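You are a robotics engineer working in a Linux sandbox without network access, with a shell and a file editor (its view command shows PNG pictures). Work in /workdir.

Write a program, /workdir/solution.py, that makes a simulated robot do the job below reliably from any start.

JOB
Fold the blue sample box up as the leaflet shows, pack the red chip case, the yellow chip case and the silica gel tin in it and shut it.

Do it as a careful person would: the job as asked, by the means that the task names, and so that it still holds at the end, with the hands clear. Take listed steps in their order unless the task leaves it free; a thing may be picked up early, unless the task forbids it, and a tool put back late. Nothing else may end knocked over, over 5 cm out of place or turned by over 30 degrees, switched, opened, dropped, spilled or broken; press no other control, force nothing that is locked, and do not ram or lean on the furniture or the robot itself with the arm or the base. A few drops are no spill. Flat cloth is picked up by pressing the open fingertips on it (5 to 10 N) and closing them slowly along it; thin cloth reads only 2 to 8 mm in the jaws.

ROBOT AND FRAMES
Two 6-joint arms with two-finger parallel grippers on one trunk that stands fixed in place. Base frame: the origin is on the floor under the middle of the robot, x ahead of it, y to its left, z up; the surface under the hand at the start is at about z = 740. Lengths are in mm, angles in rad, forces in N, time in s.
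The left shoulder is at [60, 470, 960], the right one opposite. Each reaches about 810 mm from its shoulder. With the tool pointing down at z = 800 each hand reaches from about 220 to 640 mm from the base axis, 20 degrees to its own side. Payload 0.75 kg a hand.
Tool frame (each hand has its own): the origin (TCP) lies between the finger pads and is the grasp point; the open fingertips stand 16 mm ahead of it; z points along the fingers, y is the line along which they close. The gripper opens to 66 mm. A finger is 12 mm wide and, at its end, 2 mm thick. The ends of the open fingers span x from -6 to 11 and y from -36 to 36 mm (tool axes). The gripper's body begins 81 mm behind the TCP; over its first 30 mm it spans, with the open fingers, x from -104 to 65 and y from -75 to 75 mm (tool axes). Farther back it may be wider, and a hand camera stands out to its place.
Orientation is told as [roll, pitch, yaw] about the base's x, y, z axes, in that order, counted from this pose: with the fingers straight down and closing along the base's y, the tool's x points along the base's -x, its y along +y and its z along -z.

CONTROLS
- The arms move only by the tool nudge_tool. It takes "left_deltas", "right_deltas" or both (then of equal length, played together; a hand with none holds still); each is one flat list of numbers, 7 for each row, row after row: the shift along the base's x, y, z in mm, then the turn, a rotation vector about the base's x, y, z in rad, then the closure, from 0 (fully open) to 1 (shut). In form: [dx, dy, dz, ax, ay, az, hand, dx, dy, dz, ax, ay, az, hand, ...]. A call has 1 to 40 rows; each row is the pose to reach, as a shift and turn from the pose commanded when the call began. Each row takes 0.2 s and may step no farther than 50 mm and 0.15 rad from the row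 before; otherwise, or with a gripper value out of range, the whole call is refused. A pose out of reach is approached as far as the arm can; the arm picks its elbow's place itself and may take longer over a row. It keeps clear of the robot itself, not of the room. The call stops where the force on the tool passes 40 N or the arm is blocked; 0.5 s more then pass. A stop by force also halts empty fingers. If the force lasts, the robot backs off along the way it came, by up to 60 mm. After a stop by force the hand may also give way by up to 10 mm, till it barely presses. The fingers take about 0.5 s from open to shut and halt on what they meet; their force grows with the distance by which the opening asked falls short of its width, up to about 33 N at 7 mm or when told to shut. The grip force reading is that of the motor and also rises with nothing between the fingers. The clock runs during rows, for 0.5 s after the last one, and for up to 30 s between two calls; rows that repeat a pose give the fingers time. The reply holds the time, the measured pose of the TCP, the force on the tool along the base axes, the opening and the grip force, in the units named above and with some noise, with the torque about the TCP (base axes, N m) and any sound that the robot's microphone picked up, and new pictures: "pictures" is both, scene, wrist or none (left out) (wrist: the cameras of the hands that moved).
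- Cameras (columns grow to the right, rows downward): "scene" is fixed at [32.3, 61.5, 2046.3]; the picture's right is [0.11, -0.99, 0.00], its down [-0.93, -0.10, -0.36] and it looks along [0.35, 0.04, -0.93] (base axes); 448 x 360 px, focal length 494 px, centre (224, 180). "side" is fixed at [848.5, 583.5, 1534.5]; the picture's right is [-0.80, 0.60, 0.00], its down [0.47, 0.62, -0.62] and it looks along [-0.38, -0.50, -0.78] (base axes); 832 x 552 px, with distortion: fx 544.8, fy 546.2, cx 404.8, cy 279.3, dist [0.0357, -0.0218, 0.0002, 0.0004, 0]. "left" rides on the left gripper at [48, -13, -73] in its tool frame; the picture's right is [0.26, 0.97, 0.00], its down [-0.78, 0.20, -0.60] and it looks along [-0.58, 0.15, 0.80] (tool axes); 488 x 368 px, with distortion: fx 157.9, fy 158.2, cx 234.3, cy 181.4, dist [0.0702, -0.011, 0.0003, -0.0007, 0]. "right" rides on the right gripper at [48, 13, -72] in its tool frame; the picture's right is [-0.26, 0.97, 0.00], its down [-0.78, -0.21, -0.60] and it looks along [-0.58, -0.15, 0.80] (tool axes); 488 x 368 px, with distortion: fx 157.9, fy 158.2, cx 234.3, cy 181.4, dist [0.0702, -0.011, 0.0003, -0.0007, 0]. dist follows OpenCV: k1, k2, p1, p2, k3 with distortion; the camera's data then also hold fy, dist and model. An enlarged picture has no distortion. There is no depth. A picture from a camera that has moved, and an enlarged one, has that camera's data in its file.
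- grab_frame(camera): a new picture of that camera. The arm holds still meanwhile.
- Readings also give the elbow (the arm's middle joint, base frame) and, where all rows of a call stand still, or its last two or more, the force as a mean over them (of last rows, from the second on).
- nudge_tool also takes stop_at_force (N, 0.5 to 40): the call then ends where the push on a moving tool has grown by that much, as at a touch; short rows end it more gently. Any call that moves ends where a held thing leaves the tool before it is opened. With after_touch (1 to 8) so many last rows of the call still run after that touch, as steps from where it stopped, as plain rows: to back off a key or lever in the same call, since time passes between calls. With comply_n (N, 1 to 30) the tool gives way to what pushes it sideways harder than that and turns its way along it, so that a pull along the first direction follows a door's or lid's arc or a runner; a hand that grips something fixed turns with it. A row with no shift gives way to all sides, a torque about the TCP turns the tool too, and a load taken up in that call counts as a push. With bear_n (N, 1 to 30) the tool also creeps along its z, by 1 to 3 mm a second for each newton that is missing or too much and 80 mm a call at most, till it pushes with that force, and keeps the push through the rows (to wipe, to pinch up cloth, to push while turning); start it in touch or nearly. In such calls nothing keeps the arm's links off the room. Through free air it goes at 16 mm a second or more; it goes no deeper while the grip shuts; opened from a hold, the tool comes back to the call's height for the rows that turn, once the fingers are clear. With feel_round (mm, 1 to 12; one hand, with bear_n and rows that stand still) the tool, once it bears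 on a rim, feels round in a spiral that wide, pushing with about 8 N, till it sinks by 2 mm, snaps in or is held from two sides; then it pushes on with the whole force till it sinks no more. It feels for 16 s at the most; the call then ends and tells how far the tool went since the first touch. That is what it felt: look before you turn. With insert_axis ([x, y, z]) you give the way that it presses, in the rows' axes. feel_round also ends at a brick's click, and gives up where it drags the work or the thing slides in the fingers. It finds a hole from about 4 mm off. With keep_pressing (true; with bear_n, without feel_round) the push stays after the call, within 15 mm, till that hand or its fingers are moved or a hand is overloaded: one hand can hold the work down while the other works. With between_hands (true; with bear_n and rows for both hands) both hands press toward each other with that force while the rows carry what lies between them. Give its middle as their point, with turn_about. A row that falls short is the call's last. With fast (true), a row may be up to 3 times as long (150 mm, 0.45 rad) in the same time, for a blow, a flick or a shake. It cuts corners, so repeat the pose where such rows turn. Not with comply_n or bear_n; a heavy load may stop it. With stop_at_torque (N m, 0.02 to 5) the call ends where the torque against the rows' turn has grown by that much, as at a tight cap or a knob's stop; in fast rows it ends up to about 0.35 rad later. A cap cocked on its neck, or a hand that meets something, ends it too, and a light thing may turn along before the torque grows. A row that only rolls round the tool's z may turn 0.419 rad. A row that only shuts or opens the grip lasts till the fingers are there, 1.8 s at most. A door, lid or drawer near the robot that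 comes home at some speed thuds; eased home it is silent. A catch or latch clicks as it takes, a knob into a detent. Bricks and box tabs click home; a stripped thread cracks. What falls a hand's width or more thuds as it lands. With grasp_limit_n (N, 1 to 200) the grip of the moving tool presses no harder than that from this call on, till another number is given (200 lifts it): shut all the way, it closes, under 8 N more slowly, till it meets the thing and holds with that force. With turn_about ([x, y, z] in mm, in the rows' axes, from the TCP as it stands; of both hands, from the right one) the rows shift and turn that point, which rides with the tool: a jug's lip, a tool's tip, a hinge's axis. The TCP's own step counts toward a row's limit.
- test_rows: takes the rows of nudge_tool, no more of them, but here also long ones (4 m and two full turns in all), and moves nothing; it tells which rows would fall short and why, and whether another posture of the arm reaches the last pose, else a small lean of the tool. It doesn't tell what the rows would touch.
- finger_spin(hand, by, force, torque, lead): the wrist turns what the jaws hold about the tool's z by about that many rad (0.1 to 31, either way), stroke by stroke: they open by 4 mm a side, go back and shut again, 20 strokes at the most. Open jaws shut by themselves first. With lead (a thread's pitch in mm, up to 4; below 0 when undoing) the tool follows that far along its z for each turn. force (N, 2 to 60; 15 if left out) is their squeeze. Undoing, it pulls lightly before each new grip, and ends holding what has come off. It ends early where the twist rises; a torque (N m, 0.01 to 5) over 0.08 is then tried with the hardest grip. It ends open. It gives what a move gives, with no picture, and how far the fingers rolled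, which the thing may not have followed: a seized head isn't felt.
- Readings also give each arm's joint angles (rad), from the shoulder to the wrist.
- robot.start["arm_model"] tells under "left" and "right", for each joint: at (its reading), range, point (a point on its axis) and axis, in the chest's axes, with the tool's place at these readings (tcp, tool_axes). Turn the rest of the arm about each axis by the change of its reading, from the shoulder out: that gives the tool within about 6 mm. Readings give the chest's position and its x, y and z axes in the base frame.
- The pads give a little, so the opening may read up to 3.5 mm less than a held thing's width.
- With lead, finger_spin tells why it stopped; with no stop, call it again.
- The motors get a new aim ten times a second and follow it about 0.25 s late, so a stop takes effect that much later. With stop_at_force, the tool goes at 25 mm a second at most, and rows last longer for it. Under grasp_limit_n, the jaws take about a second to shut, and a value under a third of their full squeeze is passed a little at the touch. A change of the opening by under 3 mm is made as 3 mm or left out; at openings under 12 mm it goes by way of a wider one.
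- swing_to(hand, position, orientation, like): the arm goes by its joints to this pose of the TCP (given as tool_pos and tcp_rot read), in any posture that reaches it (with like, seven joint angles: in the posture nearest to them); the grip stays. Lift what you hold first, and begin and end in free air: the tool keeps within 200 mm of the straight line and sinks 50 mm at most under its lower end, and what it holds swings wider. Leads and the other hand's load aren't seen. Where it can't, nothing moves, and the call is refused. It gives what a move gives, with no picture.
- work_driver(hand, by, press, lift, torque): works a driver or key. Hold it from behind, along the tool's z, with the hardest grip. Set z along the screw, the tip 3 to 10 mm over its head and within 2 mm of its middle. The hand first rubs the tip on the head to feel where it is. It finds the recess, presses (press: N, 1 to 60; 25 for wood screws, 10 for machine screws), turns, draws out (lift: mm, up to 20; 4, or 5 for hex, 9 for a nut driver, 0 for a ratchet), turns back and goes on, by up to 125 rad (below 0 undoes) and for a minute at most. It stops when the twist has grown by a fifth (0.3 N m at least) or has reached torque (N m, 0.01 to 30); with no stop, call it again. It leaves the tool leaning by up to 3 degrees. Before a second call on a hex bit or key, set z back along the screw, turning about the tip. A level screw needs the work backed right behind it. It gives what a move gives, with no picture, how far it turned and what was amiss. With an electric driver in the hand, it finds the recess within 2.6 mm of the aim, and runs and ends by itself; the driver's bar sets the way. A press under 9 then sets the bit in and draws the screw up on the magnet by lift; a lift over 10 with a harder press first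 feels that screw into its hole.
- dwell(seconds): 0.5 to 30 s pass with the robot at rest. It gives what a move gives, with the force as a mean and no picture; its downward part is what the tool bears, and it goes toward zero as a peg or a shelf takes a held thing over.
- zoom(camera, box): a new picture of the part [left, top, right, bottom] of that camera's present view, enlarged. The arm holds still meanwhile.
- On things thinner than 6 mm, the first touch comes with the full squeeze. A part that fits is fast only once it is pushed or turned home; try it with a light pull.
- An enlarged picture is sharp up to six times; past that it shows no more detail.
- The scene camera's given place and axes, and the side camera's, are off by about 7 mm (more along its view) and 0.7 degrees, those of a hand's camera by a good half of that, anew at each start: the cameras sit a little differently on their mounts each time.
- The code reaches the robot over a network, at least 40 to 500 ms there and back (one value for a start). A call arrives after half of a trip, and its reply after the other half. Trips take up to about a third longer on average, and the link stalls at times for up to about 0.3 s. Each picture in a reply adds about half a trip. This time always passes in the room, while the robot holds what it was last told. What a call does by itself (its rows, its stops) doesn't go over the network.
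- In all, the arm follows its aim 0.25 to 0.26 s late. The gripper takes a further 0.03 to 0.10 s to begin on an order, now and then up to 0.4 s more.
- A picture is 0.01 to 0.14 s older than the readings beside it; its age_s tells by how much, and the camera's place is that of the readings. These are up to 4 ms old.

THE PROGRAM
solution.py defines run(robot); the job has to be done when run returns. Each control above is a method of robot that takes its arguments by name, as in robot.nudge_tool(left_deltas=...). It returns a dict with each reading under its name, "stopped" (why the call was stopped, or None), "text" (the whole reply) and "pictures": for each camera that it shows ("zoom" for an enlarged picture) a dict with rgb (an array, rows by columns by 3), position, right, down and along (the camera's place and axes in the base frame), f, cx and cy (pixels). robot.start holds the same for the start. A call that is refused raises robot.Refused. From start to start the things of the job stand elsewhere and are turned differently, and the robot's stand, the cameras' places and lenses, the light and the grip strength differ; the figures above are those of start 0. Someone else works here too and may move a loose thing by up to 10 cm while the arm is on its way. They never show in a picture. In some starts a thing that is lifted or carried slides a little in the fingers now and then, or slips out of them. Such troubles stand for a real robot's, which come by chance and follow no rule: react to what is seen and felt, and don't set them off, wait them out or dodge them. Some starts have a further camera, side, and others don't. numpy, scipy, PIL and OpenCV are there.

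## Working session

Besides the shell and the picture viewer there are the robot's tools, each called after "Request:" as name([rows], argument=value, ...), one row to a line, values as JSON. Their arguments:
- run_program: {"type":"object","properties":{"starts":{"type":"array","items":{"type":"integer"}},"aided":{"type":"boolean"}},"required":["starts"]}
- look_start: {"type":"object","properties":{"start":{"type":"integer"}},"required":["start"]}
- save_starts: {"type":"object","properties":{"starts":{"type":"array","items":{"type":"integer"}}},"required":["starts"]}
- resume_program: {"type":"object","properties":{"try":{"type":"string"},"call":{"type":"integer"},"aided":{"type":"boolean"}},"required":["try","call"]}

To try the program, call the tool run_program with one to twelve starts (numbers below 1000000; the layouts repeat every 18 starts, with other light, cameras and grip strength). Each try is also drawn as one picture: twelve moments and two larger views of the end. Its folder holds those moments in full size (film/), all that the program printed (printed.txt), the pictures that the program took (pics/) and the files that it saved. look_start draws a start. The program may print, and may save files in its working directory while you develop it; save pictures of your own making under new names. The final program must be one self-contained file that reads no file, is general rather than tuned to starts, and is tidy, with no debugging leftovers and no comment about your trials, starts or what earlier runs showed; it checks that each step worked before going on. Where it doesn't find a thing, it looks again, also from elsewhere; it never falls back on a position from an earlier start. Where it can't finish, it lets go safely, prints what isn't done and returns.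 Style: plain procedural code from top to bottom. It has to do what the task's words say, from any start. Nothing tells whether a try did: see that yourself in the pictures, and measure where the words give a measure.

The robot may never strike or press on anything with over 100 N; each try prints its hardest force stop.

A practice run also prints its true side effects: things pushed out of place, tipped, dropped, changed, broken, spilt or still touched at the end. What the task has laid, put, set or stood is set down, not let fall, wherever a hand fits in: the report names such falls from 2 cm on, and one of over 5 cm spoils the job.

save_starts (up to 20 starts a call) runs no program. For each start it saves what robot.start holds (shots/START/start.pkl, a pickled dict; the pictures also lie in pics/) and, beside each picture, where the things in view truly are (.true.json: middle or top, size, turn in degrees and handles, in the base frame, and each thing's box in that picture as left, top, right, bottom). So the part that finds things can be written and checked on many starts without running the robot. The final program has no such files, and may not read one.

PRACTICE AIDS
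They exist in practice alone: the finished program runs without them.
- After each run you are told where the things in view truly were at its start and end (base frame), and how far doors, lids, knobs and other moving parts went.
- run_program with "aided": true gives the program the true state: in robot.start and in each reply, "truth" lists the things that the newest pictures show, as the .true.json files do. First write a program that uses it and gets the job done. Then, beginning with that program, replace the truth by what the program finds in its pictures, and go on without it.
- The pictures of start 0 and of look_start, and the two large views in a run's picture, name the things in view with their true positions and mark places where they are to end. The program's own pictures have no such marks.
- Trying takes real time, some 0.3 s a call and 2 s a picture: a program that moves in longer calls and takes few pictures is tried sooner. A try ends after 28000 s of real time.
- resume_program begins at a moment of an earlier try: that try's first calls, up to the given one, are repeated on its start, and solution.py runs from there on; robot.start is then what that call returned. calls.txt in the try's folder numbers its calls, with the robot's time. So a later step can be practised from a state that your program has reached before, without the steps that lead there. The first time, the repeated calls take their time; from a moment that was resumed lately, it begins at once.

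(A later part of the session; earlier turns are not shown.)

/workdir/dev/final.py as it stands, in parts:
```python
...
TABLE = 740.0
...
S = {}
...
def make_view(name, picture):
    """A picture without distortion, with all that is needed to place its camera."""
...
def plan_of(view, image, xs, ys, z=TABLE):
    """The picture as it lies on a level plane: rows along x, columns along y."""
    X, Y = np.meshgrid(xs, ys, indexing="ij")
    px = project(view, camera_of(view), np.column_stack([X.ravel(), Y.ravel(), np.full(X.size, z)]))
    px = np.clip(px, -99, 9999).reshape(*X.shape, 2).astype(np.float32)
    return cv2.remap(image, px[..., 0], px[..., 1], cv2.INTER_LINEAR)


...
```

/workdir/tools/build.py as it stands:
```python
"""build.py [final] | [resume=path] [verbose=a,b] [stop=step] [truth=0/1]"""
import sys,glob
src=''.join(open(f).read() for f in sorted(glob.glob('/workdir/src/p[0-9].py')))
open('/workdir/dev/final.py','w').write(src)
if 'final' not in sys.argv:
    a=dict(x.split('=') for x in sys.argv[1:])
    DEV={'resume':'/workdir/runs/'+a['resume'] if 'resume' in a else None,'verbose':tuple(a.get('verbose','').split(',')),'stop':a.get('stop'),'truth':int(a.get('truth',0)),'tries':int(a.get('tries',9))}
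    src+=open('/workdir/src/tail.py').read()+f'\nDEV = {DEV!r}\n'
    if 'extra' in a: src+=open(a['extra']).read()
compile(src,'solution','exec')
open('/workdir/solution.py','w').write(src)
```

Request:
run_program(starts=[3,4,7,8,10,11], aided=true)

```text
start 3: the program ran to its end; ended at 72 s after 45 calls; force stops 0; side effects: none; picture: runs/052_start3/film.png
truly, at the start (base frame, mm): blue sample box middle [362.0, 31.0, 741.0], turned -146.0 degrees; red chip case middle [647.0, -314.0, 749.0], turned -55.0 degrees; blue sample box inside top [363.0, 29.0, 743.0], turned -146.0 degrees; yellow chip case middle [472.0, -381.0, 749.0], turned 63.0 degrees; silica gel tin middle [459.0, 306.0, 748.0], turned -4.0 degrees; blue sample box right lid wing middle [406.0, -208.0, 741.0], turned to 0.0 degrees (shut 90.0, open 0.0); blue sample box front wall middle [299.0, 124.0, 741.0], turned to -0.0 degrees (shut 90.0, open 0.0); blue sample box wall top middle [283.0, 148.0, 741.0], turned to -0.0 degrees (shut 90.0, open 0.0); blue sample box right back ear middle [336.0, -122.0, 741.0], turned to 0.0 degrees (shut 90.0, open 0.0); blue sample box inner wall middle [267.0, 171.0, 741.0], turned to -0.0 degrees (shut 90.0, open 0.0); blue sample box left front ear middle [387.0, 184.0, 741.0], turned to -0.0 degrees (shut 90.0, open 0.0); blue sample box lid middle [485.0, -151.0, 741.0], turned to 0.0 degrees (shut 90.0, open 0.0); blue sample box left side middle [450.0, 91.0, 741.0], turned to -0.0 degrees (shut 90.0, open 0.0); blue sample box back wall middle [425.0, -62.0, 741.0], turned to -0.0 degrees (shut 90.0, open 0.0); blue sample box right front ear middle [210.0, 64.0, 741.0], turned to -0.0 degrees (shut 90.0,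 open 0.0); blue sample box lid flap middle [542.0, -236.0, 741.0], turned to 0.0 degrees (shut 90.0, open 0.0)
truly, at the end (base frame, mm): blue sample box middle [362.0, 31.0, 741.0], turned -146.0 degrees; red chip case middle [647.0, -314.0, 749.0], turned -55.0 degrees; blue sample box inside top [363.0, 29.0, 743.0], turned -146.0 degrees; yellow chip case middle [472.0, -381.0, 749.0], turned 63.0 degrees; silica gel tin middle [459.0, 306.0, 748.0], turned -4.0 degrees; blue sample box inner wall middle [267.0, 171.0, 741.0], turned to -0.0 degrees (shut 90.0, open 0.0); blue sample box left front ear middle [387.0, 184.0, 741.0], turned to -0.0 degrees (shut 90.0, open 0.0); blue sample box right lid wing middle [406.0, -208.0, 741.0], turned to 0.0 degrees (shut 90.0, open 0.0); blue sample box wall top middle [283.0, 148.0, 741.0], turned to -0.0 degrees (shut 90.0, open 0.0); blue sample box front wall middle [299.0, 124.0, 741.0], turned to -0.0 degrees (shut 90.0, open 0.0); blue sample box right back ear middle [336.0, -122.0, 741.0], turned to 0.0 degrees (shut 90.0, open 0.0); blue sample box lid flap middle [542.0, -236.0, 741.0], turned to 0.0 degrees (shut 90.0, open 0.0); blue sample box lid middle [485.0, -151.0, 741.0], turned to 0.0 degrees (shut 90.0, open 0.0); blue sample box right front ear middle [210.0, 64.0, 741.0], turned to -0.0 degrees (shut 90.0, open 0.0); blue sample box left side middle [450.0, 91.0, 741.0], turned to -0.0 degrees (shut 90.0, open 0.0); blue sample box back wall middle [425.0, -62.0, 741.0], turned to -0.0 degrees (shut 90.0, open 0.0)
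truly, parts that move: blue sample box right lid wing turns from 90 (shut) to 0 (open) degrees: 0 at the start, 0 to 0 on the way, 0 at the end; blue sample box front wall turns from 90 (shut) to 0 (open) degrees: -0 at the start, -0 to -0 on the way, -0 at the end; blue sample box wall top turns from 90 (shut) to 0 (open) degrees: -0 at the start, -0 to -0 on the way, -0 at the end; blue sample box right back ear turns from 90 (shut) to 0 (open) degrees: 0 at the start, 0 to 0 on the way, 0 at the end; blue sample box inner wall turns from 90 (shut) to 0 (open) degrees: -0 at the start, -0 to -0 on the way, -0 at the end; blue sample box left front ear turns from 90 (shut) to 0 (open) degrees: -0 at the start, -0 to -0 on the way, -0 at the end; blue sample box lid turns from 90 (shut) to 0 (open) degrees: 0 at the start, 0 to 0 on the way, 0 at the end; blue sample box left side turns from 90 (shut) to 0 (open) degrees: -0 at the start, -0 to -0 on the way, -0 at the end
  c6 t6 | l [-348,142,171] e[-1,1,1] F[0,-1,0] g65.9 | r [-347,-160,170] e[0,-1,0] F[0,0,0] g65.9 | (362,31,-146) 
  c8 t9 | l [-337,80,109] e[0,-1,-1] F[-2,-3,0] g65.9 | r [-338,-99,111] e[-1,0,1] F[2,-2,-1] g65.9 | (362,31,-146) 
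  c10 t14 | l [-367,102,100] e[0,1,0] F[1,0,0] g65.9 | r [-367,-120,100] e[0,-1,0] F[1,-1,0] g65.9 | (362,31,-146) 
  c12 t18 | l [-407,111,100] e[0,0,0] F[-2,-1,-1] g65.9 | r [-406,-128,100] e[1,1,0] F[-3,0,-1] g65.9 | (362,31,-146) 
  c14 t23 | l [-348,140,90] e[-1,-1,0] F[-2,-2,-1] g65.9 | r [-347,-158,91] e[0,1,1] F[0,0,0] g65.9 | (362,31,-146) 
  c16 t26 | l [-318,130,100] e[-1,-2,0] F[-2,-3,0] g65.9 | r [-318,-149,99] e[-1,-1,-1] F[-1,3,0] g65.9 | (362,31,-146) 
  c18 t31 | l [-327,140,90] e[0,-2,0] F[-1,-2,-1] g65.9 | r [-327,-159,91] e[0,0,1] F[-1,-1,-1] g65.9 | (362,31,-146) 
  c20 t35 | l [-337,142,80] e[0,1,0] F[0,0,-1] g65.9 | r [-336,-159,79] e[1,0,-1] F[2,-1,-1] g65.9 | (362,31,-146) 
  c22 t40 | l [-291,349,225] e[-1,-1,0] F[-1,0,-1] g65.9 | r [-290,-351,223] e[0,-1,-2] F[-1,0,-1] g65.9 | (362,31,-146) 
 survey err [3.1 3.7] 0.1 t 40.4
  c27 t45 | l [115,-304,226] e[1,-1,1] F[0,1,0] g65.9 | r [-278,276,225] e[0,0,0] F[0,1,0] g65.9 | (362,31,-146) 
  c29 t48 | l [18,-91,225] e[-1,0,0] F[0,-4,-2] g65.9 | r [-117,107,226] e[-1,-1,1] F[-4,0,-2] g65.9 | (362,31,-146) 
  c33 t50 | l [117,-303,226] e[2,0,1] F[1,3,1] g65.9 | r [-274,276,224] e[4,-1,-1] F[2,0,0] g65.9 | (362,31,-146) 
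  c35 t54 | r [33,447,83] e[-5,0,3] F[5,1,-1] g65.9 | (362,31,-146) 
  c37 t58 | r [-281,278,224] e[-3,2,-1] F[2,1,-1] g65.9 | (362,31,-146) 
  c39 t62 | r [-145,403,84] e[0,-1,4] F[1,1,-1] g65.9 | (362,31,-146) 
  c41 t65 | r [-279,275,230] e[-1,-1,5] F[1,0,1] g65.9 | (362,31,-146) 
  c43 t68 | l [231,-170,81] e[1,1,1] F[0,1,0] g65.9 | (362,31,-146) 
  c45 t72 | l [115,-301,224] e[0,2,-1] F[2,3,0] g65.9 | (362,31,-146)

start 4: the program ran to its end; ended at 75 s after 45 calls; force stops 0; side effects: none; picture: runs/052_start4/film.png
truly, at the start (base frame, mm): blue sample box middle [391.0, -35.0, 741.0], turned 144.0 degrees; red chip case middle [571.0, -501.0, 749.0], turned -6.0 degrees; blue sample box inside top [390.0, -36.0, 743.0], turned 144.0 degrees; yellow chip case middle [511.0, -419.0, 749.0], turned -12.0 degrees; silica gel tin middle [407.0, 371.0, 748.0], turned 132.0 degrees; blue sample box right side middle [304.0, 28.0, 741.0], turned to 0.0 degrees (shut 90.0, open 0.0); blue sample box right front ear middle [370.0, 119.0, 741.0], turned to -0.0 degrees (shut 90.0, open 0.0); blue sample box left lid wing middle [340.0, -272.0, 741.0], turned to 0.0 degrees (shut 90.0, open 0.0); blue sample box front wall middle [457.0, 57.0, 741.0], turned to -0.0 degrees (shut 90.0, open 0.0); blue sample box left back ear middle [413.0, -188.0, 741.0], turned to 0.0 degrees (shut 90.0, open 0.0); blue sample box wall top middle [474.0, 80.0, 741.0], turned to -0.0 degrees (shut 90.0, open 0.0); blue sample box right back ear middle [239.0, -63.0, 741.0], turned to 0.0 degrees (shut 90.0, open 0.0); blue sample box inner wall middle [490.0, 103.0, 741.0], turned to -0.0 degrees (shut 90.0, open 0.0); blue sample box back wall middle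 [326.0, -126.0, 741.0], turned to -0.0 degrees (shut 90.0, open 0.0); blue sample box left side middle [478.0, -97.0, 741.0], turned to -0.0 degrees (shut 90.0, open 0.0); blue sample box left front ear middle [544.0, -6.0, 741.0], turned to -0.0 degrees (shut 90.0, open 0.0)
truly, at the end (base frame, mm): blue sample box middle [391.0, -35.0, 741.0], turned 144.0 degrees; red chip case middle [571.0, -501.0, 749.0], turned -6.0 degrees; blue sample box inside top [390.0, -36.0, 743.0], turned 144.0 degrees; yellow chip case middle [511.0, -419.0, 749.0], turned -12.0 degrees; silica gel tin middle [407.0, 371.0, 748.0], turned 132.0 degrees; blue sample box left lid wing middle [340.0, -272.0, 741.0], turned to 0.0 degrees (shut 90.0, open 0.0); blue sample box lid flap middle [204.0, -296.0, 741.0], turned to 0.0 degrees (shut 90.0, open 0.0); blue sample box lid middle [263.0, -213.0, 741.0], turned to 0.0 degrees (shut 90.0, open 0.0); blue sample box left back ear middle [413.0, -188.0, 741.0], turned to 0.0 degrees (shut 90.0, open 0.0); blue sample box right lid wing middle [183.0, -159.0, 741.0], turned to 0.0 degrees (shut 90.0, open 0.0); blue sample box back wall middle [326.0, -126.0, 741.0], turned to -0.0 degrees (shut 90.0, open 0.0); blue sample box right front ear middle [370.0, 119.0, 741.0], turned to -0.0 degrees (shut 90.0, open 0.0); blue sample box right back ear middle [239.0, -63.0, 741.0], turned to 0.0 degrees (shut 90.0, open 0.0); blue sample box left side middle [478.0, -97.0, 741.0], turned to -0.0 degrees (shut 90.0, open 0.0); blue sample box inner wall middle [490.0, 103.0, 741.0], turned to -0.0 degrees (shut 90.0, open 0.0); blue sample box right side middle [304.0, 28.0, 741.0], turned to 0.0 degrees (shut 90.0, open 0.0)
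truly, parts that move: blue sample box right side turns from 90 (shut) to 0 (open) degrees: 0 at the start, 0 to 0 on the way, 0 at the end; blue sample box right front ear turns from 90 (shut) to 0 (open) degrees: -0 at the start, -0 to -0 on the way, -0 at the end; blue sample box left lid wing turns from 90 (shut) to 0 (open) degrees: 0 at the start, 0 to 0 on the way, 0 at the end; blue sample box front wall turns from 90 (shut) to 0 (open) degrees: -0 at the start, -0 to -0 on the way, -0 at the end; blue sample box left back ear turns from 90 (shut) to 0 (open) degrees: 0 at the start, 0 to 0 on the way, 0 at the end; blue sample box wall top turns from 90 (shut) to 0 (open) degrees: -0 at the start, -0 to -0 on the way, -0 at the end; blue sample box right back ear turns from 90 (shut) to 0 (open) degrees: 0 at the start, 0 to 0 on the way, 0 at the end; blue sample box inner wall turns from 90 (shut) to 0 (open) degrees: -0 at the start, -0 to -0 on the way, -0 at the end
  c6 t8 | l [-340,78,172] e[0,-1,2] F[-2,-2,0] g66.1 | r [-340,-222,169] e[0,0,-1] F[1,0,-1] g66.1 | (391,-35,144) 
  c8 t10 | l [-328,19,108] e[2,0,-2] F[-1,0,-1] g66.1 | r [-330,-160,109] e[0,1,-1] F[-1,1,0] g66.1 | (391,-35,144) 
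  c10 t15 | l [-360,38,101] e[0,-1,1] F[2,1,-1] g66.1 | r [-359,-181,99] e[1,0,-1] F[2,0,-1] g66.1 | (391,-35,144) 
  c12 t20 | l [-399,49,100] e[1,0,0] F[0,-1,0] g66.1 | r [-399,-191,99] e[1,0,-1] F[1,0,0] g66.1 | (391,-35,144) 
  c14 t25 | l [-339,80,89] e[1,1,-1] F[-1,0,-1] g66.1 | r [-340,-221,89] e[0,0,-1] F[1,0,-1] g66.1 | (391,-35,144) 
  c16 t28 | l [-308,69,100] e[2,0,0] F[0,0,-2] g66.1 | r [-310,-211,100] e[0,0,0] F[0,3,0] g66.1 | (391,-35,144) 
  c18 t33 | l [-319,78,90] e[1,0,0] F[-1,-1,0] g66.1 | r [-320,-221,91] e[0,0,1] F[0,0,-2] g66.1 | (391,-35,144) 
  c20 t37 | l [-330,80,81] e[0,1,1] F[1,1,0] g66.1 | r [-331,-220,80] e[-1,1,0] F[0,0,-1] g66.1 | (391,-35,144) 
  c22 t42 | l [-291,349,225] e[-1,-1,0] F[-3,-1,2] g66.1 | r [-289,-350,223] e[1,0,-2] F[0,-1,-1] g66.1 | (391,-35,144) 
 survey err [6.1 2.7] 0.0 t 42.5
  c27 t47 | l [-311,-246,224] e[0,1,-1] F[1,0,0] g66.1 | r [99,320,225] e[0,0,0] F[1,-1,0] g66.1 | (391,-35,144) 
  c29 t50 | l [-143,-84,225] e[0,0,0] F[-1,-1,-1] g66.1 | r [-4,112,226] e[-1,2,1] F[0,2,-1] g66.1 | (391,-35,144) 
  c33 t53 | l [-312,-247,225] e[-1,0,0] F[2,-1,0] g66.1 | r [101,320,225] e[1,0,0] F[1,-1,-1] g66.1 | (391,-35,144) 
  c35 t57 | r [415,279,81] e[0,1,1] F[0,-1,0] g66.1 | (391,-35,144) 
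  c37 t61 | r [101,318,224] e[1,-2,-1] F[1,-2,0] g66.1 | (391,-35,144) 
  c39 t65 | r [320,247,80] e[0,1,0] F[-2,2,0] g66.1 | (391,-35,144) 
  c41 t68 | r [100,319,226] e[0,-1,1] F[1,-2,1] g66.1 | (391,-35,144) 
  c43 t72 | l [-228,-333,81] e[0,-1,1] F[-1,0,-1] g66.1 | (391,-35,144) 
  c45 t75 | l [-311,-247,226] e[0,0,1] F[2,-1,1] g66.1 | (391,-35,144)

start 7: the program ran to its end; ended at 75 s after 45 calls; force stops 0; side effects: none; picture: runs/052_start7/film.png
truly, at the start (base frame, mm): blue sample box middle [415.0, -55.0, 741.0], turned 22.0 degrees; red chip case middle [303.0, -304.0, 749.0], turned -44.0 degrees; blue sample box inside top [415.0, -53.0, 743.0], turned 22.0 degrees; yellow chip case middle [710.0, -318.0, 749.0], turned 164.0 degrees; silica gel tin middle [553.0, 306.0, 748.0], turned 36.0 degrees; blue sample box back wall middle [374.0, 50.0, 741.0], turned to -0.0 degrees (shut 90.0, open 0.0); blue sample box lid middle [334.0, 149.0, 741.0], turned to 0.0 degrees (shut 90.0, open 0.0); blue sample box left back ear middle [275.0, 9.0, 741.0], turned to 0.0 degrees (shut 90.0, open 0.0); blue sample box left lid wing middle [243.0, 116.0, 741.0], turned to 0.0 degrees (shut 90.0, open 0.0); blue sample box right lid wing middle [423.0, 188.0, 741.0], turned to 0.0 degrees (shut 90.0, open 0.0); blue sample box right back ear middle [473.0, 89.0, 741.0], turned to 0.0 degrees (shut 90.0, open 0.0); blue sample box lid flap middle [296.0, 244.0, 741.0], turned to 0.0 degrees (shut 90.0, open 0.0); blue sample box inner wall middle [478.0, -212.0, 741.0], turned to -0.0 degrees (shut 90.0, open 0.0); blue sample box wall top middle [468.0, -186.0, 741.0], turned to -0.0 degrees (shut 90.0, open 0.0); blue sample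 box left side middle [316.0, -94.0, 741.0], turned to -0.0 degrees (shut 90.0, open 0.0); blue sample box left front ear middle [358.0, -199.0, 741.0], turned to -0.0 degrees (shut 90.0, open 0.0)
truly, at the end (base frame, mm): blue sample box middle [415.0, -55.0, 741.0], turned 22.0 degrees; red chip case middle [302.0, -362.0, 749.0], turned -43.0 degrees; blue sample box inside top [415.0, -53.0, 743.0], turned 22.0 degrees; yellow chip case middle [710.0, -318.0, 749.0], turned 164.0 degrees; silica gel tin middle [553.0, 306.0, 748.0], turned 36.0 degrees; blue sample box lid flap middle [296.0, 244.0, 741.0], turned to 0.0 degrees (shut 90.0, open 0.0); blue sample box left front ear middle [358.0, -199.0, 741.0], turned to -0.0 degrees (shut 90.0, open 0.0); blue sample box lid middle [334.0, 149.0, 741.0], turned to 0.0 degrees (shut 90.0, open 0.0); blue sample box right lid wing middle [423.0, 188.0, 741.0], turned to 0.0 degrees (shut 90.0, open 0.0); blue sample box inner wall middle [478.0, -212.0, 741.0], turned to -0.0 degrees (shut 90.0, open 0.0); blue sample box left lid wing middle [243.0, 116.0, 741.0], turned to 0.0 degrees (shut 90.0, open 0.0); blue sample box wall top middle [468.0, -186.0, 741.0], turned to -0.0 degrees (shut 90.0, open 0.0); blue sample box front wall middle [457.0, -159.0, 741.0], turned to -0.0 degrees (shut 90.0, open 0.0); blue sample box left side middle [316.0, -94.0, 741.0], turned to -0.0 degrees (shut 90.0, open 0.0); blue sample box back wall middle [374.0, 50.0, 741.0], turned to -0.0 degrees (shut 90.0, open 0.0); blue sample box right back ear middle [473.0, 89.0, 741.0], turned to 0.0 degrees (shut 90.0, open 0.0)
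truly, parts that move: blue sample box back wall turns from 90 (shut) to 0 (open) degrees: -0 at the start, -0 to -0 on the way, -0 at the end; blue sample box lid turns from 90 (shut) to 0 (open) degrees: 0 at the start, 0 to 0 on the way, 0 at the end; blue sample box left back ear turns from 90 (shut) to 0 (open) degrees: 0 at the start, 0 to 0 on the way, 0 at the end; blue sample box left lid wing turns from 90 (shut) to 0 (open) degrees: 0 at the start, 0 to 0 on the way, 0 at the end; blue sample box right lid wing turns from 90 (shut) to 0 (open) degrees: 0 at the start, 0 to 0 on the way, 0 at the end; blue sample box right back ear turns from 90 (shut) to 0 (open) degrees: 0 at the start, 0 to 0 on the way, 0 at the end; blue sample box lid flap turns from 90 (shut) to 0 (open) degrees: 0 at the start, 0 to 0 on the way, 0 at the end; blue sample box inner wall turns from 90 (shut) to 0 (open) degrees: -0 at the start, -0 to -0 on the way, -0 at the end
  c6 t7 | l [347,157,170] e[0,1,0] F[1,-1,0] g66.0 | r [347,-145,171] e[0,-1,1] F[0,-1,0] g66.0 | (415,-55,22) 
  c8 t9 | l [338,95,111] e[1,-1,1] F[2,-3,0] g66.0 | r [337,-83,111] e[0,1,1] F[3,1,0] g66.0 | (415,-55,22) 
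  c10 t14 | l [367,116,100] e[0,0,0] F[-1,1,0] g66.0 | r [367,-104,100] e[0,0,0] F[0,-1,0] g66.0 | (415,-55,22) 
  c12 t20 | l [406,126,99] e[-1,0,-1] F[0,0,0] g66.0 | r [407,-114,100] e[0,0,0] F[-1,0,0] g66.0 | (415,-55,22) 
  c14 t24 | l [348,156,91] e[1,1,1] F[1,0,-1] g66.0 | r [348,-144,90] e[1,0,0] F[1,0,0] g66.0 | (415,-55,22) 
  c16 t27 | l [317,147,100] e[0,1,0] F[0,1,0] g66.0 | r [317,-134,100] e[0,1,0] F[0,2,0] g66.0 | (415,-55,22) 
  c18 t33 | l [326,155,91] e[-1,-1,1] F[0,0,0] g66.0 | r [327,-144,91] e[0,0,1] F[0,0,2] g66.0 | (415,-55,22) 
  c20 t37 | l [336,156,79] e[-1,0,-1] F[0,0,0] g66.0 | r [336,-145,80] e[-1,-1,0] F[-1,0,-1] g66.0 | (415,-55,22) 
  c22 t42 | l [289,350,225] e[-1,0,0] F[1,0,1] g66.0 | r [290,-349,225] e[0,1,0] F[1,1,1] g66.0 | (415,-55,22) 
 survey err [8.1 3.7] -0.3 t 42.3
  c27 t47 | l [25,422,224] e[0,0,-1] F[1,-1,1] g66.0 | r [-234,-228,224] e[1,0,-1] F[1,0,-1] g66.0 | (415,-55,22) 
  c29 t50 | l [-22,195,225] e[1,1,0] F[0,3,-2] g66.0 | r [-112,-30,226] e[0,-1,1] F[-2,-2,-2] g66.0 | (415,-55,22) 
  c33 t53 | l [25,421,225] e[0,-1,0] F[0,-2,1] g66.0 | r [-233,-229,226] e[1,-1,1] F[2,0,0] g66.0 | (415,-55,22) 
  c35 t56 | r [-207,-191,79] e[-2,-1,-1] F[0,0,-2] g66.0 | (415,-55,22) 
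  c37 t58 | r [-232,-228,224] e[2,0,-1] F[1,0,0] g66.0 | (415,-55,22) 
  c39 t63 | r [168,-355,80] e[0,-1,0] F[2,0,-2] g66.0 | (415,-55,22) 
  c41 t67 | r [-234,-229,225] e[1,-1,0] F[0,0,0] g66.0 | (415,-55,22) 
  c43 t71 | l [254,283,81] e[1,0,1] F[1,-1,0] g66.0 | (415,-55,22) 
  c45 t75 | l [27,422,226] e[2,0,1] F[0,-2,1] g66.0 | (415,-55,22)

start 8: the program ran to its end; ended at 80 s after 45 calls; force stops 0; side effects: none; picture: runs/052_start8/film.png
truly, at the start (base frame, mm): blue sample box middle [388.0, 50.0, 741.0], turned -169.0 degrees; red chip case middle [358.0, -366.0, 749.0], turned -45.0 degrees; blue sample box inside top [388.0, 48.0, 743.0], turned -169.0 degrees; yellow chip case middle [642.0, -388.0, 749.0], turned -27.0 degrees; silica gel tin middle [479.0, 288.0, 748.0], turned 52.0 degrees; blue sample box right side middle [283.0, 30.0, 741.0], turned to -0.0 degrees (shut 90.0, open 0.0); blue sample box right front ear middle [262.0, 140.0, 741.0], turned to -0.0 degrees (shut 90.0, open 0.0); blue sample box right lid wing middle [335.0, -187.0, 741.0], turned to 0.0 degrees (shut 90.0, open 0.0); blue sample box front wall middle [367.0, 160.0, 741.0], turned to -0.0 degrees (shut 90.0, open 0.0); blue sample box wall top middle [362.0, 189.0, 741.0], turned to -0.0 degrees (shut 90.0, open 0.0); blue sample box right back ear middle [304.0, -80.0, 741.0], turned to 0.0 degrees (shut 90.0, open 0.0); blue sample box inner wall middle [356.0, 217.0, 741.0], turned to -0.0 degrees (shut 90.0, open 0.0); blue sample box lid middle [429.0, -165.0, 741.0], turned to 0.0 degrees (shut 90.0, open 0.0); blue sample box back wall middle [409.0, -60.0, 741.0], turned to -0.0 degrees (shut 90.0, open 0.0); blue sample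 box lid flap middle [448.0, -266.0, 741.0], turned to 0.0 degrees (shut 90.0, open 0.0); blue sample box left side middle [493.0, 70.0, 741.0], turned to -0.0 degrees (shut 90.0, open 0.0)
truly, at the end (base frame, mm): blue sample box middle [388.0, 50.0, 741.0], turned -169.0 degrees; red chip case middle [358.0, -366.0, 749.0], turned -45.0 degrees; blue sample box inside top [388.0, 48.0, 743.0], turned -169.0 degrees; yellow chip case middle [642.0, -388.0, 749.0], turned -27.0 degrees; silica gel tin middle [479.0, 288.0, 748.0], turned 52.0 degrees; blue sample box inner wall middle [356.0, 217.0, 741.0], turned to -0.0 degrees (shut 90.0, open 0.0); blue sample box right lid wing middle [335.0, -187.0, 741.0], turned to 0.0 degrees (shut 90.0, open 0.0); blue sample box wall top middle [362.0, 189.0, 741.0], turned to -0.0 degrees (shut 90.0, open 0.0); blue sample box lid flap middle [448.0, -266.0, 741.0], turned to 0.0 degrees (shut 90.0, open 0.0); blue sample box front wall middle [367.0, 160.0, 741.0], turned to -0.0 degrees (shut 90.0, open 0.0); blue sample box right front ear middle [262.0, 140.0, 741.0], turned to -0.0 degrees (shut 90.0, open 0.0); blue sample box lid middle [429.0, -165.0, 741.0], turned to 0.0 degrees (shut 90.0, open 0.0); blue sample box left front ear middle [472.0, 181.0, 741.0], turned to -0.0 degrees (shut 90.0, open 0.0); blue sample box right back ear middle [304.0, -80.0, 741.0], turned to 0.0 degrees (shut 90.0, open 0.0); blue sample box left lid wing middle [525.0, -151.0, 741.0], turned to 0.0 degrees (shut 90.0, open 0.0); blue sample box back wall middle [409.0, -60.0, 741.0], turned to -0.0 degrees (shut 90.0, open 0.0)
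truly, parts that move: blue sample box right side turns from 90 (shut) to 0 (open) degrees: -0 at the start, -0 to -0 on the way, -0 at the end; blue sample box right front ear turns from 90 (shut) to 0 (open) degrees: -0 at the start, -0 to -0 on the way, -0 at the end; blue sample box right lid wing turns from 90 (shut) to 0 (open) degrees: 0 at the start, 0 to 0 on the way, 0 at the end; blue sample box front wall turns from 90 (shut) to 0 (open) degrees: -0 at the start, -0 to -0 on the way, -0 at the end; blue sample box wall top turns from 90 (shut) to 0 (open) degrees: -0 at the start, -0 to -0 on the way, -0 at the end; blue sample box right back ear turns from 90 (shut) to 0 (open) degrees: 0 at the start, 0 to 0 on the way, 0 at the end; blue sample box inner wall turns from 90 (shut) to 0 (open) degrees: -0 at the start, -0 to -0 on the way, -0 at the end; blue sample box lid turns from 90 (shut) to 0 (open) degrees: 0 at the start, 0 to 0 on the way, 0 at the end
  c6 t8 | l [-362,164,171] e[0,-1,1] F[0,1,0] g66.0 | r [-362,-136,167] e[0,-1,-3] F[-1,0,0] g66.0 | (388,50,-169) 
  c8 t10 | l [-353,105,110] e[-1,-1,0] F[-1,0,0] g66.0 | r [-353,-73,111] e[0,2,1] F[0,0,-1] g66.0 | (388,50,-169) 
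  c10 t16 | l [-383,125,100] e[0,0,0] F[1,1,-1] g66.0 | r [-383,-93,104] e[0,1,4] F[0,-1,0] g66.0 | (388,50,-169) 
  c12 t21 | l [-421,137,98] e[1,1,-2] F[-1,0,0] g66.0 | r [-421,-105,99] e[1,-1,-1] F[1,-1,-1] g66.0 | (388,50,-169) 
  c14 t26 | l [-363,165,90] e[-1,0,0] F[0,1,-1] g66.0 | r [-362,-134,89] e[0,0,-1] F[-2,1,-1] g66.0 | (388,50,-169) 
  c16 t29 | l [-333,155,100] e[-1,0,0] F[-1,0,-1] g66.0 | r [-334,-125,98] e[-1,0,-2] F[-2,3,-2] g66.0 | (388,50,-169) 
  c18 t35 | l [-342,166,90] e[0,0,0] F[0,-1,-2] g66.0 | r [-342,-135,89] e[0,0,-1] F[-1,2,0] g66.0 | (388,50,-169) 
  c20 t40 | l [-352,167,80] e[0,2,0] F[1,2,0] g66.0 | r [-351,-135,79] e[1,-1,-1] F[2,-2,0] g66.0 | (388,50,-169) 
  c22 t45 | l [-291,350,225] e[-1,0,0] F[0,-1,-1] g66.0 | r [-290,-348,224] e[0,2,-1] F[-2,1,1] g66.0 | (388,50,-169) 
 survey err [-4.9 -1.5] -0.6 t 45.4
  c27 t51 | l [-37,-313,224] e[0,0,-1] F[1,0,1] g66.0 | r [-165,375,222] e[-1,0,-3] F[-2,0,-2] g66.0 | (388,50,-169) 
  c29 t54 | l [-41,-81,226] e[-2,-1,1] F[-2,-2,-1] g66.0 | r [-83,155,228] e[0,-1,3] F[0,0,0] g66.0 | (388,50,-169) 
  c33 t57 | l [-35,-316,225] e[2,-2,0] F[2,1,1] g66.0 | r [-162,377,225] e[2,1,0] F[1,-1,2] g66.0 | (388,50,-169) 
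  c35 t61 | r [-98,404,79] e[1,1,-1] F[1,0,0] g66.0 | (388,50,-169) 
  c37 t64 | r [-160,376,223] e[4,1,-2] F[1,0,0] g66.0 | (388,50,-169) 
  c39 t68 | r [173,476,80] e[-3,0,0] F[2,1,0] g66.0 | (388,50,-169) 
  c41 t73 | r [-167,375,227] e[-3,0,2] F[1,0,1] g66.0 | (388,50,-169) 
  c43 t76 | l [139,-217,79] e[1,1,-1] F[1,0,0] g66.0 | (388,50,-169) 
  c45 t80 | l [-37,-311,224] e[0,2,-1] F[2,1,0] g66.0 | (388,50,-169)

start 10: the program ran to its end; ended at 72 s after 45 calls; force stops 0; side effects: none; picture: runs/052_start10/film.png
truly, at the start (base frame, mm): blue sample box middle [507.0, 55.0, 741.0], turned 160.0 degrees; red chip case middle [305.0, -295.0, 749.0], turned -8.0 degrees; blue sample box inside top [506.0, 53.0, 743.0], turned 160.0 degrees; yellow chip case middle [473.0, -461.0, 749.0], turned -104.0 degrees; silica gel tin middle [458.0, 306.0, 748.0], turned 74.0 degrees; blue sample box right side middle [406.0, 92.0, 741.0], turned to -0.0 degrees (shut 90.0, open 0.0); blue sample box right back ear middle [368.0, -13.0, 741.0], turned to 0.0 degrees (shut 90.0, open 0.0); blue sample box right front ear middle [445.0, 197.0, 741.0], turned to -0.0 degrees (shut 90.0, open 0.0); blue sample box right lid wing middle [339.0, -121.0, 741.0], turned to 0.0 degrees (shut 90.0, open 0.0); blue sample box lid flap middle [396.0, -247.0, 741.0], turned to 0.0 degrees (shut 90.0, open 0.0); blue sample box lid middle [431.0, -151.0, 741.0], turned to 0.0 degrees (shut 90.0, open 0.0); blue sample box back wall middle [468.0, -51.0, 741.0], turned to -0.0 degrees (shut 90.0, open 0.0); blue sample box front wall middle [545.0, 160.0, 741.0], turned to -0.0 degrees (shut 90.0, open 0.0); blue sample box wall top middle [555.0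, 187.0, 741.0], turned to -0.0 degrees (shut 90.0, open 0.0); blue sample box inner wall middle [565.0, 214.0, 741.0], turned to -0.0 degrees (shut 90.0, open 0.0); blue sample box left lid wing middle [521.0, -188.0, 741.0], turned to 0.0 degrees (shut 90.0, open 0.0)
truly, at the end (base frame, mm): blue sample box middle [507.0, 55.0, 741.0], turned 160.0 degrees; red chip case middle [305.0, -295.0, 749.0], turned -8.0 degrees; blue sample box inside top [506.0, 53.0, 743.0], turned 160.0 degrees; yellow chip case middle [473.0, -461.0, 749.0], turned -104.0 degrees; silica gel tin middle [458.0, 306.0, 748.0], turned 74.0 degrees; blue sample box lid flap middle [396.0, -247.0, 741.0], turned to 0.0 degrees (shut 90.0, open 0.0); blue sample box right front ear middle [445.0, 197.0, 741.0], turned to -0.0 degrees (shut 90.0, open 0.0); blue sample box right lid wing middle [339.0, -121.0, 741.0], turned to 0.0 degrees (shut 90.0, open 0.0); blue sample box lid middle [431.0, -151.0, 741.0], turned to 0.0 degrees (shut 90.0, open 0.0); blue sample box right side middle [406.0, 92.0, 741.0], turned to -0.0 degrees (shut 90.0, open 0.0); blue sample box left lid wing middle [521.0, -188.0, 741.0], turned to 0.0 degrees (shut 90.0, open 0.0); blue sample box inner wall middle [565.0, 214.0, 741.0], turned to -0.0 degrees (shut 90.0, open 0.0); blue sample box wall top middle [555.0, 187.0, 741.0], turned to -0.0 degrees (shut 90.0, open 0.0); blue sample box front wall middle [545.0, 160.0, 741.0], turned to -0.0 degrees (shut 90.0, open 0.0); blue sample box right back ear middle [368.0, -13.0, 741.0], turned to 0.0 degrees (shut 90.0, open 0.0); blue sample box back wall middle [468.0, -51.0, 741.0], turned to -0.0 degrees (shut 90.0, open 0.0)
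truly, parts that move: blue sample box right side turns from 90 (shut) to 0 (open) degrees: -0 at the start, -0 to -0 on the way, -0 at the end; blue sample box right back ear turns from 90 (shut) to 0 (open) degrees: 0 at the start, 0 to 0 on the way, 0 at the end; blue sample box right front ear turns from 90 (shut) to 0 (open) degrees: -0 at the start, -0 to -0 on the way, -0 at the end; blue sample box right lid wing turns from 90 (shut) to 0 (open) degrees: 0 at the start, 0 to 0 on the way, 0 at the end; blue sample box lid flap turns from 90 (shut) to 0 (open) degrees: 0 at the start, 0 to 0 on the way, 0 at the end; blue sample box lid turns from 90 (shut) to 0 (open) degrees: 0 at the start, 0 to 0 on the way, 0 at the end; blue sample box back wall turns from 90 (shut) to 0 (open) degrees: -0 at the start, -0 to -0 on the way, -0 at the end; blue sample box front wall turns from 90 (shut) to 0 (open) degrees: -0 at the start, -0 to -0 on the way, -0 at the end
  c6 t7 | l [-424,149,169] e[-1,1,-1] F[2,1,0] g66.0 | r [-423,-153,170] e[0,-1,0] F[0,0,-1] g66.0 | (507,55,160) 
  c8 t10 | l [-415,86,110] e[-2,-2,0] F[-3,-3,0] g66.0 | r [-413,-90,110] e[0,2,0] F[-2,3,0] g66.0 | (507,55,160) 
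  c10 t15 | l [-443,108,101] e[0,0,1] F[-2,-2,0] g66.0 | r [-442,-112,99] e[1,0,-1] F[0,0,-1] g66.0 | (507,55,160) 
  c12 t20 | l [-482,118,100] e[1,0,0] F[0,1,0] g66.0 | r [-483,-122,100] e[0,0,0] F[-1,2,0] g66.0 | (507,55,160) 
  c14 t24 | l [-423,146,91] e[-1,-2,1] F[-3,-2,0] g66.0 | r [-424,-152,90] e[-1,0,0] F[-1,1,0] g66.0 | (507,55,160) 
  c16 t27 | l [-393,138,100] e[0,0,0] F[-1,-2,0] g66.0 | r [-392,-142,99] e[0,0,-1] F[-1,0,-2] g66.0 | (507,55,160) 
  c18 t32 | l [-402,147,92] e[1,-1,2] F[0,0,-1] g66.0 | r [-401,-152,89] e[2,0,-1] F[0,-1,0] g66.0 | (507,55,160) 
  c20 t37 | l [-413,148,80] e[0,0,0] F[-2,-1,0] g66.0 | r [-413,-151,82] e[0,1,2] F[0,1,1] g66.0 | (507,55,160) 
  c22 t42 | l [-291,349,225] e[-1,-1,0] F[-2,-1,1] g66.0 | r [-291,-350,225] e[-1,0,0] F[-2,0,1] g66.0 | (507,55,160) 
 survey err [5.  3.7] 0.1 t 42.1
  c27 t47 | l [-308,-199,224] e[0,-1,-1] F[-1,0,0] g66.0 | r [-69,458,224] e[0,-1,-1] F[1,-1,-1] g66.0 | (507,55,160) 
  c29 t50 | l [-193,3,227] e[-1,-1,2] F[-2,-1,-2] g66.0 | r [-110,228,225] e[1,-2,0] F[0,-2,0] g66.0 | (507,55,160) 
  c33 t53 | l [-307,-198,227] e[1,0,2] F[3,1,2] g66.0 | r [-70,461,223] e[0,1,-2] F[1,-2,1] g66.0 | (507,55,160) 
  c35 t56 | r [-72,404,80] e[2,1,0] F[1,0,-2] g66.0 | (507,55,160) 
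  c37 t58 | r [-69,462,227] e[1,2,2] F[0,0,1] g66.0 | (507,55,160) 
  c39 t62 | r [141,503,81] e[0,1,1] F[1,0,0] g66.0 | (507,55,160) 
  c41 t66 | r [-69,460,224] e[1,0,-1] F[0,-1,-1] g66.0 | (507,55,160) 
  c43 t69 | l [-135,-214,80] e[0,0,0] F[2,1,0] g66.0 | (507,55,160) 
  c45 t72 | l [-308,-199,226] e[0,-1,1] F[1,0,0] g66.0 | (507,55,160)

start 11: the program ran to its end; ended at 78 s after 45 calls; force stops 0; side effects: none; picture: runs/052_start11/film.png
truly, at the start (base frame, mm): blue sample box middle [468.0, 283.0, 741.0], turned 22.0 degrees; red chip case middle [372.0, -82.0, 749.0], turned -97.0 degrees; blue sample box inside top [468.0, 284.0, 743.0], turned 22.0 degrees; yellow chip case middle [503.0, 21.0, 749.0], turned -103.0 degrees; silica gel tin middle [261.0, 147.0, 748.0], turned 49.0 degrees; blue sample box back wall middle [426.0, 387.0, 741.0], turned to -0.0 degrees (shut 90.0, open 0.0); blue sample box lid middle [387.0, 486.0, 741.0], turned to 0.0 degrees (shut 90.0, open 0.0); blue sample box left back ear middle [327.0, 347.0, 741.0], turned to 0.0 degrees (shut 90.0, open 0.0); blue sample box left lid wing middle [296.0, 453.0, 741.0], turned to 0.0 degrees (shut 90.0, open 0.0); blue sample box right back ear middle [526.0, 426.0, 741.0], turned to 0.0 degrees (shut 90.0, open 0.0); blue sample box right lid wing middle [475.0, 525.0, 741.0], turned to 0.0 degrees (shut 90.0, open 0.0); blue sample box left front ear middle [411.0, 139.0, 741.0], turned to -0.0 degrees (shut 90.0, open 0.0); blue sample box left side middle [369.0, 243.0, 741.0], turned to -0.0 degrees (shut 90.0, open 0.0); blue sample box lid flap middle [349.0, 581.0, 741.0], turned to 0.0 degrees (shut 90.0, open 0.0); blue sample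 box right side middle [568.0, 323.0, 741.0], turned to -0.0 degrees (shut 90.0, open 0.0); blue sample box inner wall middle [531.0, 125.0, 741.0], turned to -0.0 degrees (shut 90.0, open 0.0)
truly, at the end (base frame, mm): blue sample box middle [468.0, 283.0, 741.0], turned 22.0 degrees; red chip case middle [372.0, -82.0, 749.0], turned -97.0 degrees; blue sample box inside top [468.0, 284.0, 743.0], turned 22.0 degrees; yellow chip case middle [503.0, 21.0, 749.0], turned -103.0 degrees; silica gel tin middle [261.0, 147.0, 748.0], turned 49.0 degrees; blue sample box left back ear middle [327.0, 347.0, 741.0], turned to 0.0 degrees (shut 90.0, open 0.0); blue sample box left lid wing middle [296.0, 453.0, 741.0], turned to 0.0 degrees (shut 90.0, open 0.0); blue sample box left side middle [369.0, 243.0, 741.0], turned to -0.0 degrees (shut 90.0, open 0.0); blue sample box back wall middle [426.0, 387.0, 741.0], turned to -0.0 degrees (shut 90.0, open 0.0); blue sample box lid middle [387.0, 486.0, 741.0], turned to 0.0 degrees (shut 90.0, open 0.0); blue sample box lid flap middle [349.0, 581.0, 741.0], turned to 0.0 degrees (shut 90.0, open 0.0); blue sample box right back ear middle [526.0, 426.0, 741.0], turned to 0.0 degrees (shut 90.0, open 0.0); blue sample box left front ear middle [411.0, 139.0, 741.0], turned to -0.0 degrees (shut 90.0, open 0.0); blue sample box right lid wing middle [475.0, 525.0, 741.0], turned to 0.0 degrees (shut 90.0, open 0.0); blue sample box right side middle [568.0, 323.0, 741.0], turned to -0.0 degrees (shut 90.0, open 0.0); blue sample box front wall middle [510.0, 179.0, 741.0], turned to -0.0 degrees (shut 90.0, open 0.0)
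truly, parts that move: blue sample box back wall turns from 90 (shut) to 0 (open) degrees: -0 at the start, -0 to -0 on the way, -0 at the end; blue sample box lid turns from 90 (shut) to 0 (open) degrees: 0 at the start, 0 to 0 on the way, 0 at the end; blue sample box left back ear turns from 90 (shut) to 0 (open) degrees: 0 at the start, 0 to 0 on the way, 0 at the end; blue sample box left lid wing turns from 90 (shut) to 0 (open) degrees: 0 at the start, 0 to 0 on the way, 0 at the end; blue sample box right back ear turns from 90 (shut) to 0 (open) degrees: 0 at the start, 0 to 0 on the way, 0 at the end; blue sample box right lid wing turns from 90 (shut) to 0 (open) degrees: 0 at the start, 0 to 0 on the way, 0 at the end; blue sample box left front ear turns from 90 (shut) to 0 (open) degrees: -0 at the start, -0 to -0 on the way, -0 at the end; blue sample box left side turns from 90 (shut) to 0 (open) degrees: -0 at the start, -0 to -0 on the way, -0 at the end
  c6 t8 | l [394,270,170] e[-1,0,0] F[-2,1,-1] g65.9 | r [395,-29,171] e[0,1,1] F[3,3,1] g65.9 | (468,283,22) 
  c8 t10 | l [386,210,110] e[2,0,0] F[1,0,0] g65.9 | r [383,31,109] e[-1,1,-1] F[0,0,-1] g65.9 | (468,283,22) 
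  c10 t15 | l [414,230,100] e[-1,0,0] F[-1,0,0] g65.9 | r [415,9,100] e[0,-1,0] F[-1,-2,0] g65.9 | (468,283,22) 
  c12 t20 | l [454,241,100] e[-1,1,0] F[-1,1,0] g65.9 | r [455,0,101] e[0,0,1] F[3,3,-1] g65.9 | (468,283,22) 
  c14 t25 | l [396,270,90] e[1,0,0] F[0,0,-1] g65.9 | r [395,-31,89] e[0,-1,-1] F[0,0,-2] g65.9 | (468,283,22) 
  c16 t28 | l [366,259,101] e[1,-1,1] F[2,-3,0] g65.9 | r [364,-19,99] e[-1,1,-1] F[1,3,0] g65.9 | (468,283,22) 
  c18 t34 | l [375,270,90] e[0,0,0] F[0,1,-1] g65.9 | r [374,-29,90] e[-1,1,0] F[1,2,-1] g65.9 | (468,283,22) 
  c20 t38 | l [383,270,79] e[-2,0,-1] F[-1,1,0] g65.9 | r [386,-30,81] e[1,0,1] F[2,2,0] g65.9 | (468,283,22) 
  c22 t44 | l [290,350,225] e[0,0,0] F[0,0,0] g65.9 | r [290,-349,224] e[0,1,-1] F[1,1,0] g65.9 | (468,283,22) 
 survey err [ 3.9 -5.9] -0.3 t 43.7
  c27 t48 | l [-141,135,225] e[1,0,0] F[0,0,-1] g65.9 | r [-401,-515,224] e[0,0,-1] F[1,1,0] g65.9 | (468,283,22) 
  c29 t51 | l [-190,-92,225] e[0,2,0] F[-1,2,-1] g65.9 | r [-279,-317,226] e[0,0,1] F[-1,0,0] g65.9 | (468,283,22) 
  c33 t54 | l [-141,135,225] e[1,0,0] F[2,-2,1] g65.9 | r [-400,-515,225] e[2,0,0] F[2,-1,-1] g65.9 | (468,283,22) 
  c35 t58 | r [-225,-296,79] e[1,1,-1] F[3,1,0] g65.9 | (468,283,22) 
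  c37 t62 | r [-400,-516,225] e[1,0,0] F[2,1,1] g65.9 | (468,283,22) 
  c39 t67 | r [-66,-249,81] e[0,0,1] F[1,1,0] g65.9 | (468,283,22) 
  c41 t71 | r [-400,-515,225] e[1,0,0] F[1,0,-1] g65.9 | (468,283,22) 
  c43 t75 | l [-245,-44,81] e[-1,-1,1] F[0,0,0] g65.9 | (468,283,22) 
  c45 t78 | l [-141,134,226] e[1,-1,1] F[2,-2,1] g65.9 | (468,283,22)
```

```bash
cd /workdir && sed -i "s/tuple(a.get('verbose','').split(','))/tuple(a.get('verbose','none').split(','))/" tools/build.py
cat > dev/ld.py <<'E'
"""loads dumps"""
import sys,pickle,glob; sys.path.insert(0,'/workdir/dev')
import final as P
from final import *
np.set_printoptions(suppress=True,precision=1,linewidth=200)
def load(path):
    d=pickle.load(open(path,'rb')); S.update(d['S']); views=[]
    for name,pic,q,gap in d['pics']:
        S['q'],S['gap']=dict(q),dict(gap)
        pic=dict(pic); pic['rgb']=cv2.imdecode(pic['rgb'],cv2.IMREAD_COLOR)
        views.append(make_view(name,pic))
    S.update(d['S'])
    return d,views
def save(path,img): cv2.imwrite(path,np.clip(img,0,255).astype(np.uint8)[...,::-1])
def grid(imgs,cols):
    h=max(i.shape[0] for i in imgs); w=max(i.shape[1] for i in imgs)
    out=np.zeros((h*-(-len(imgs)//cols),w*cols,3),np.float32)
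    for k,i in enumerate(imgs): out[k//cols*h:k//cols*h+i.shape[0],k%cols*w:k%cols*w+i.shape[1]]=i if i.ndim==3 else i[...,None]
    return out
E
python3 - <<'E'
import sys; sys.path.insert(0,'/workdir/dev')
from ld import *
rows=[]
for n in (3,4,7,8,10,11):
    d,V=load(f'/workdir/runs/052_start{n}/look_02_things.pkl')
    if n==3: print([(v['name'],v['rgb'].shape,round(v['f'])) for v in V])
    for k,name in enumerate(("red chip case", "yellow chip case", "silica gel tin")):
        x,y,_=d['things'][name]['centre']
        xs=np.arange(x-60,x+60,.7); ys=np.arange(y-60,y+60,.7)
        s=0 if y>0 else 1
        for v in (V[s],V[4+s],V[6+k]): rows.append(plan_of(v,v['rgb'],xs,ys,TABLE+17))
save('/workdir/view/a.png',grid(rows,9))
E
```

```text
[('scene', (360, 448, 3), 524), ('scene', (360, 448, 3), 494), ('right', (368, 488, 3), 158), ('left', (368, 488, 3), 158), ('scene', (360, 448, 3), 524), ('scene', (360, 448, 3), 494), ('right', (368, 488, 3), 158), ('right', (368, 488, 3), 158), ('left', (368, 488, 3), 158)]
```

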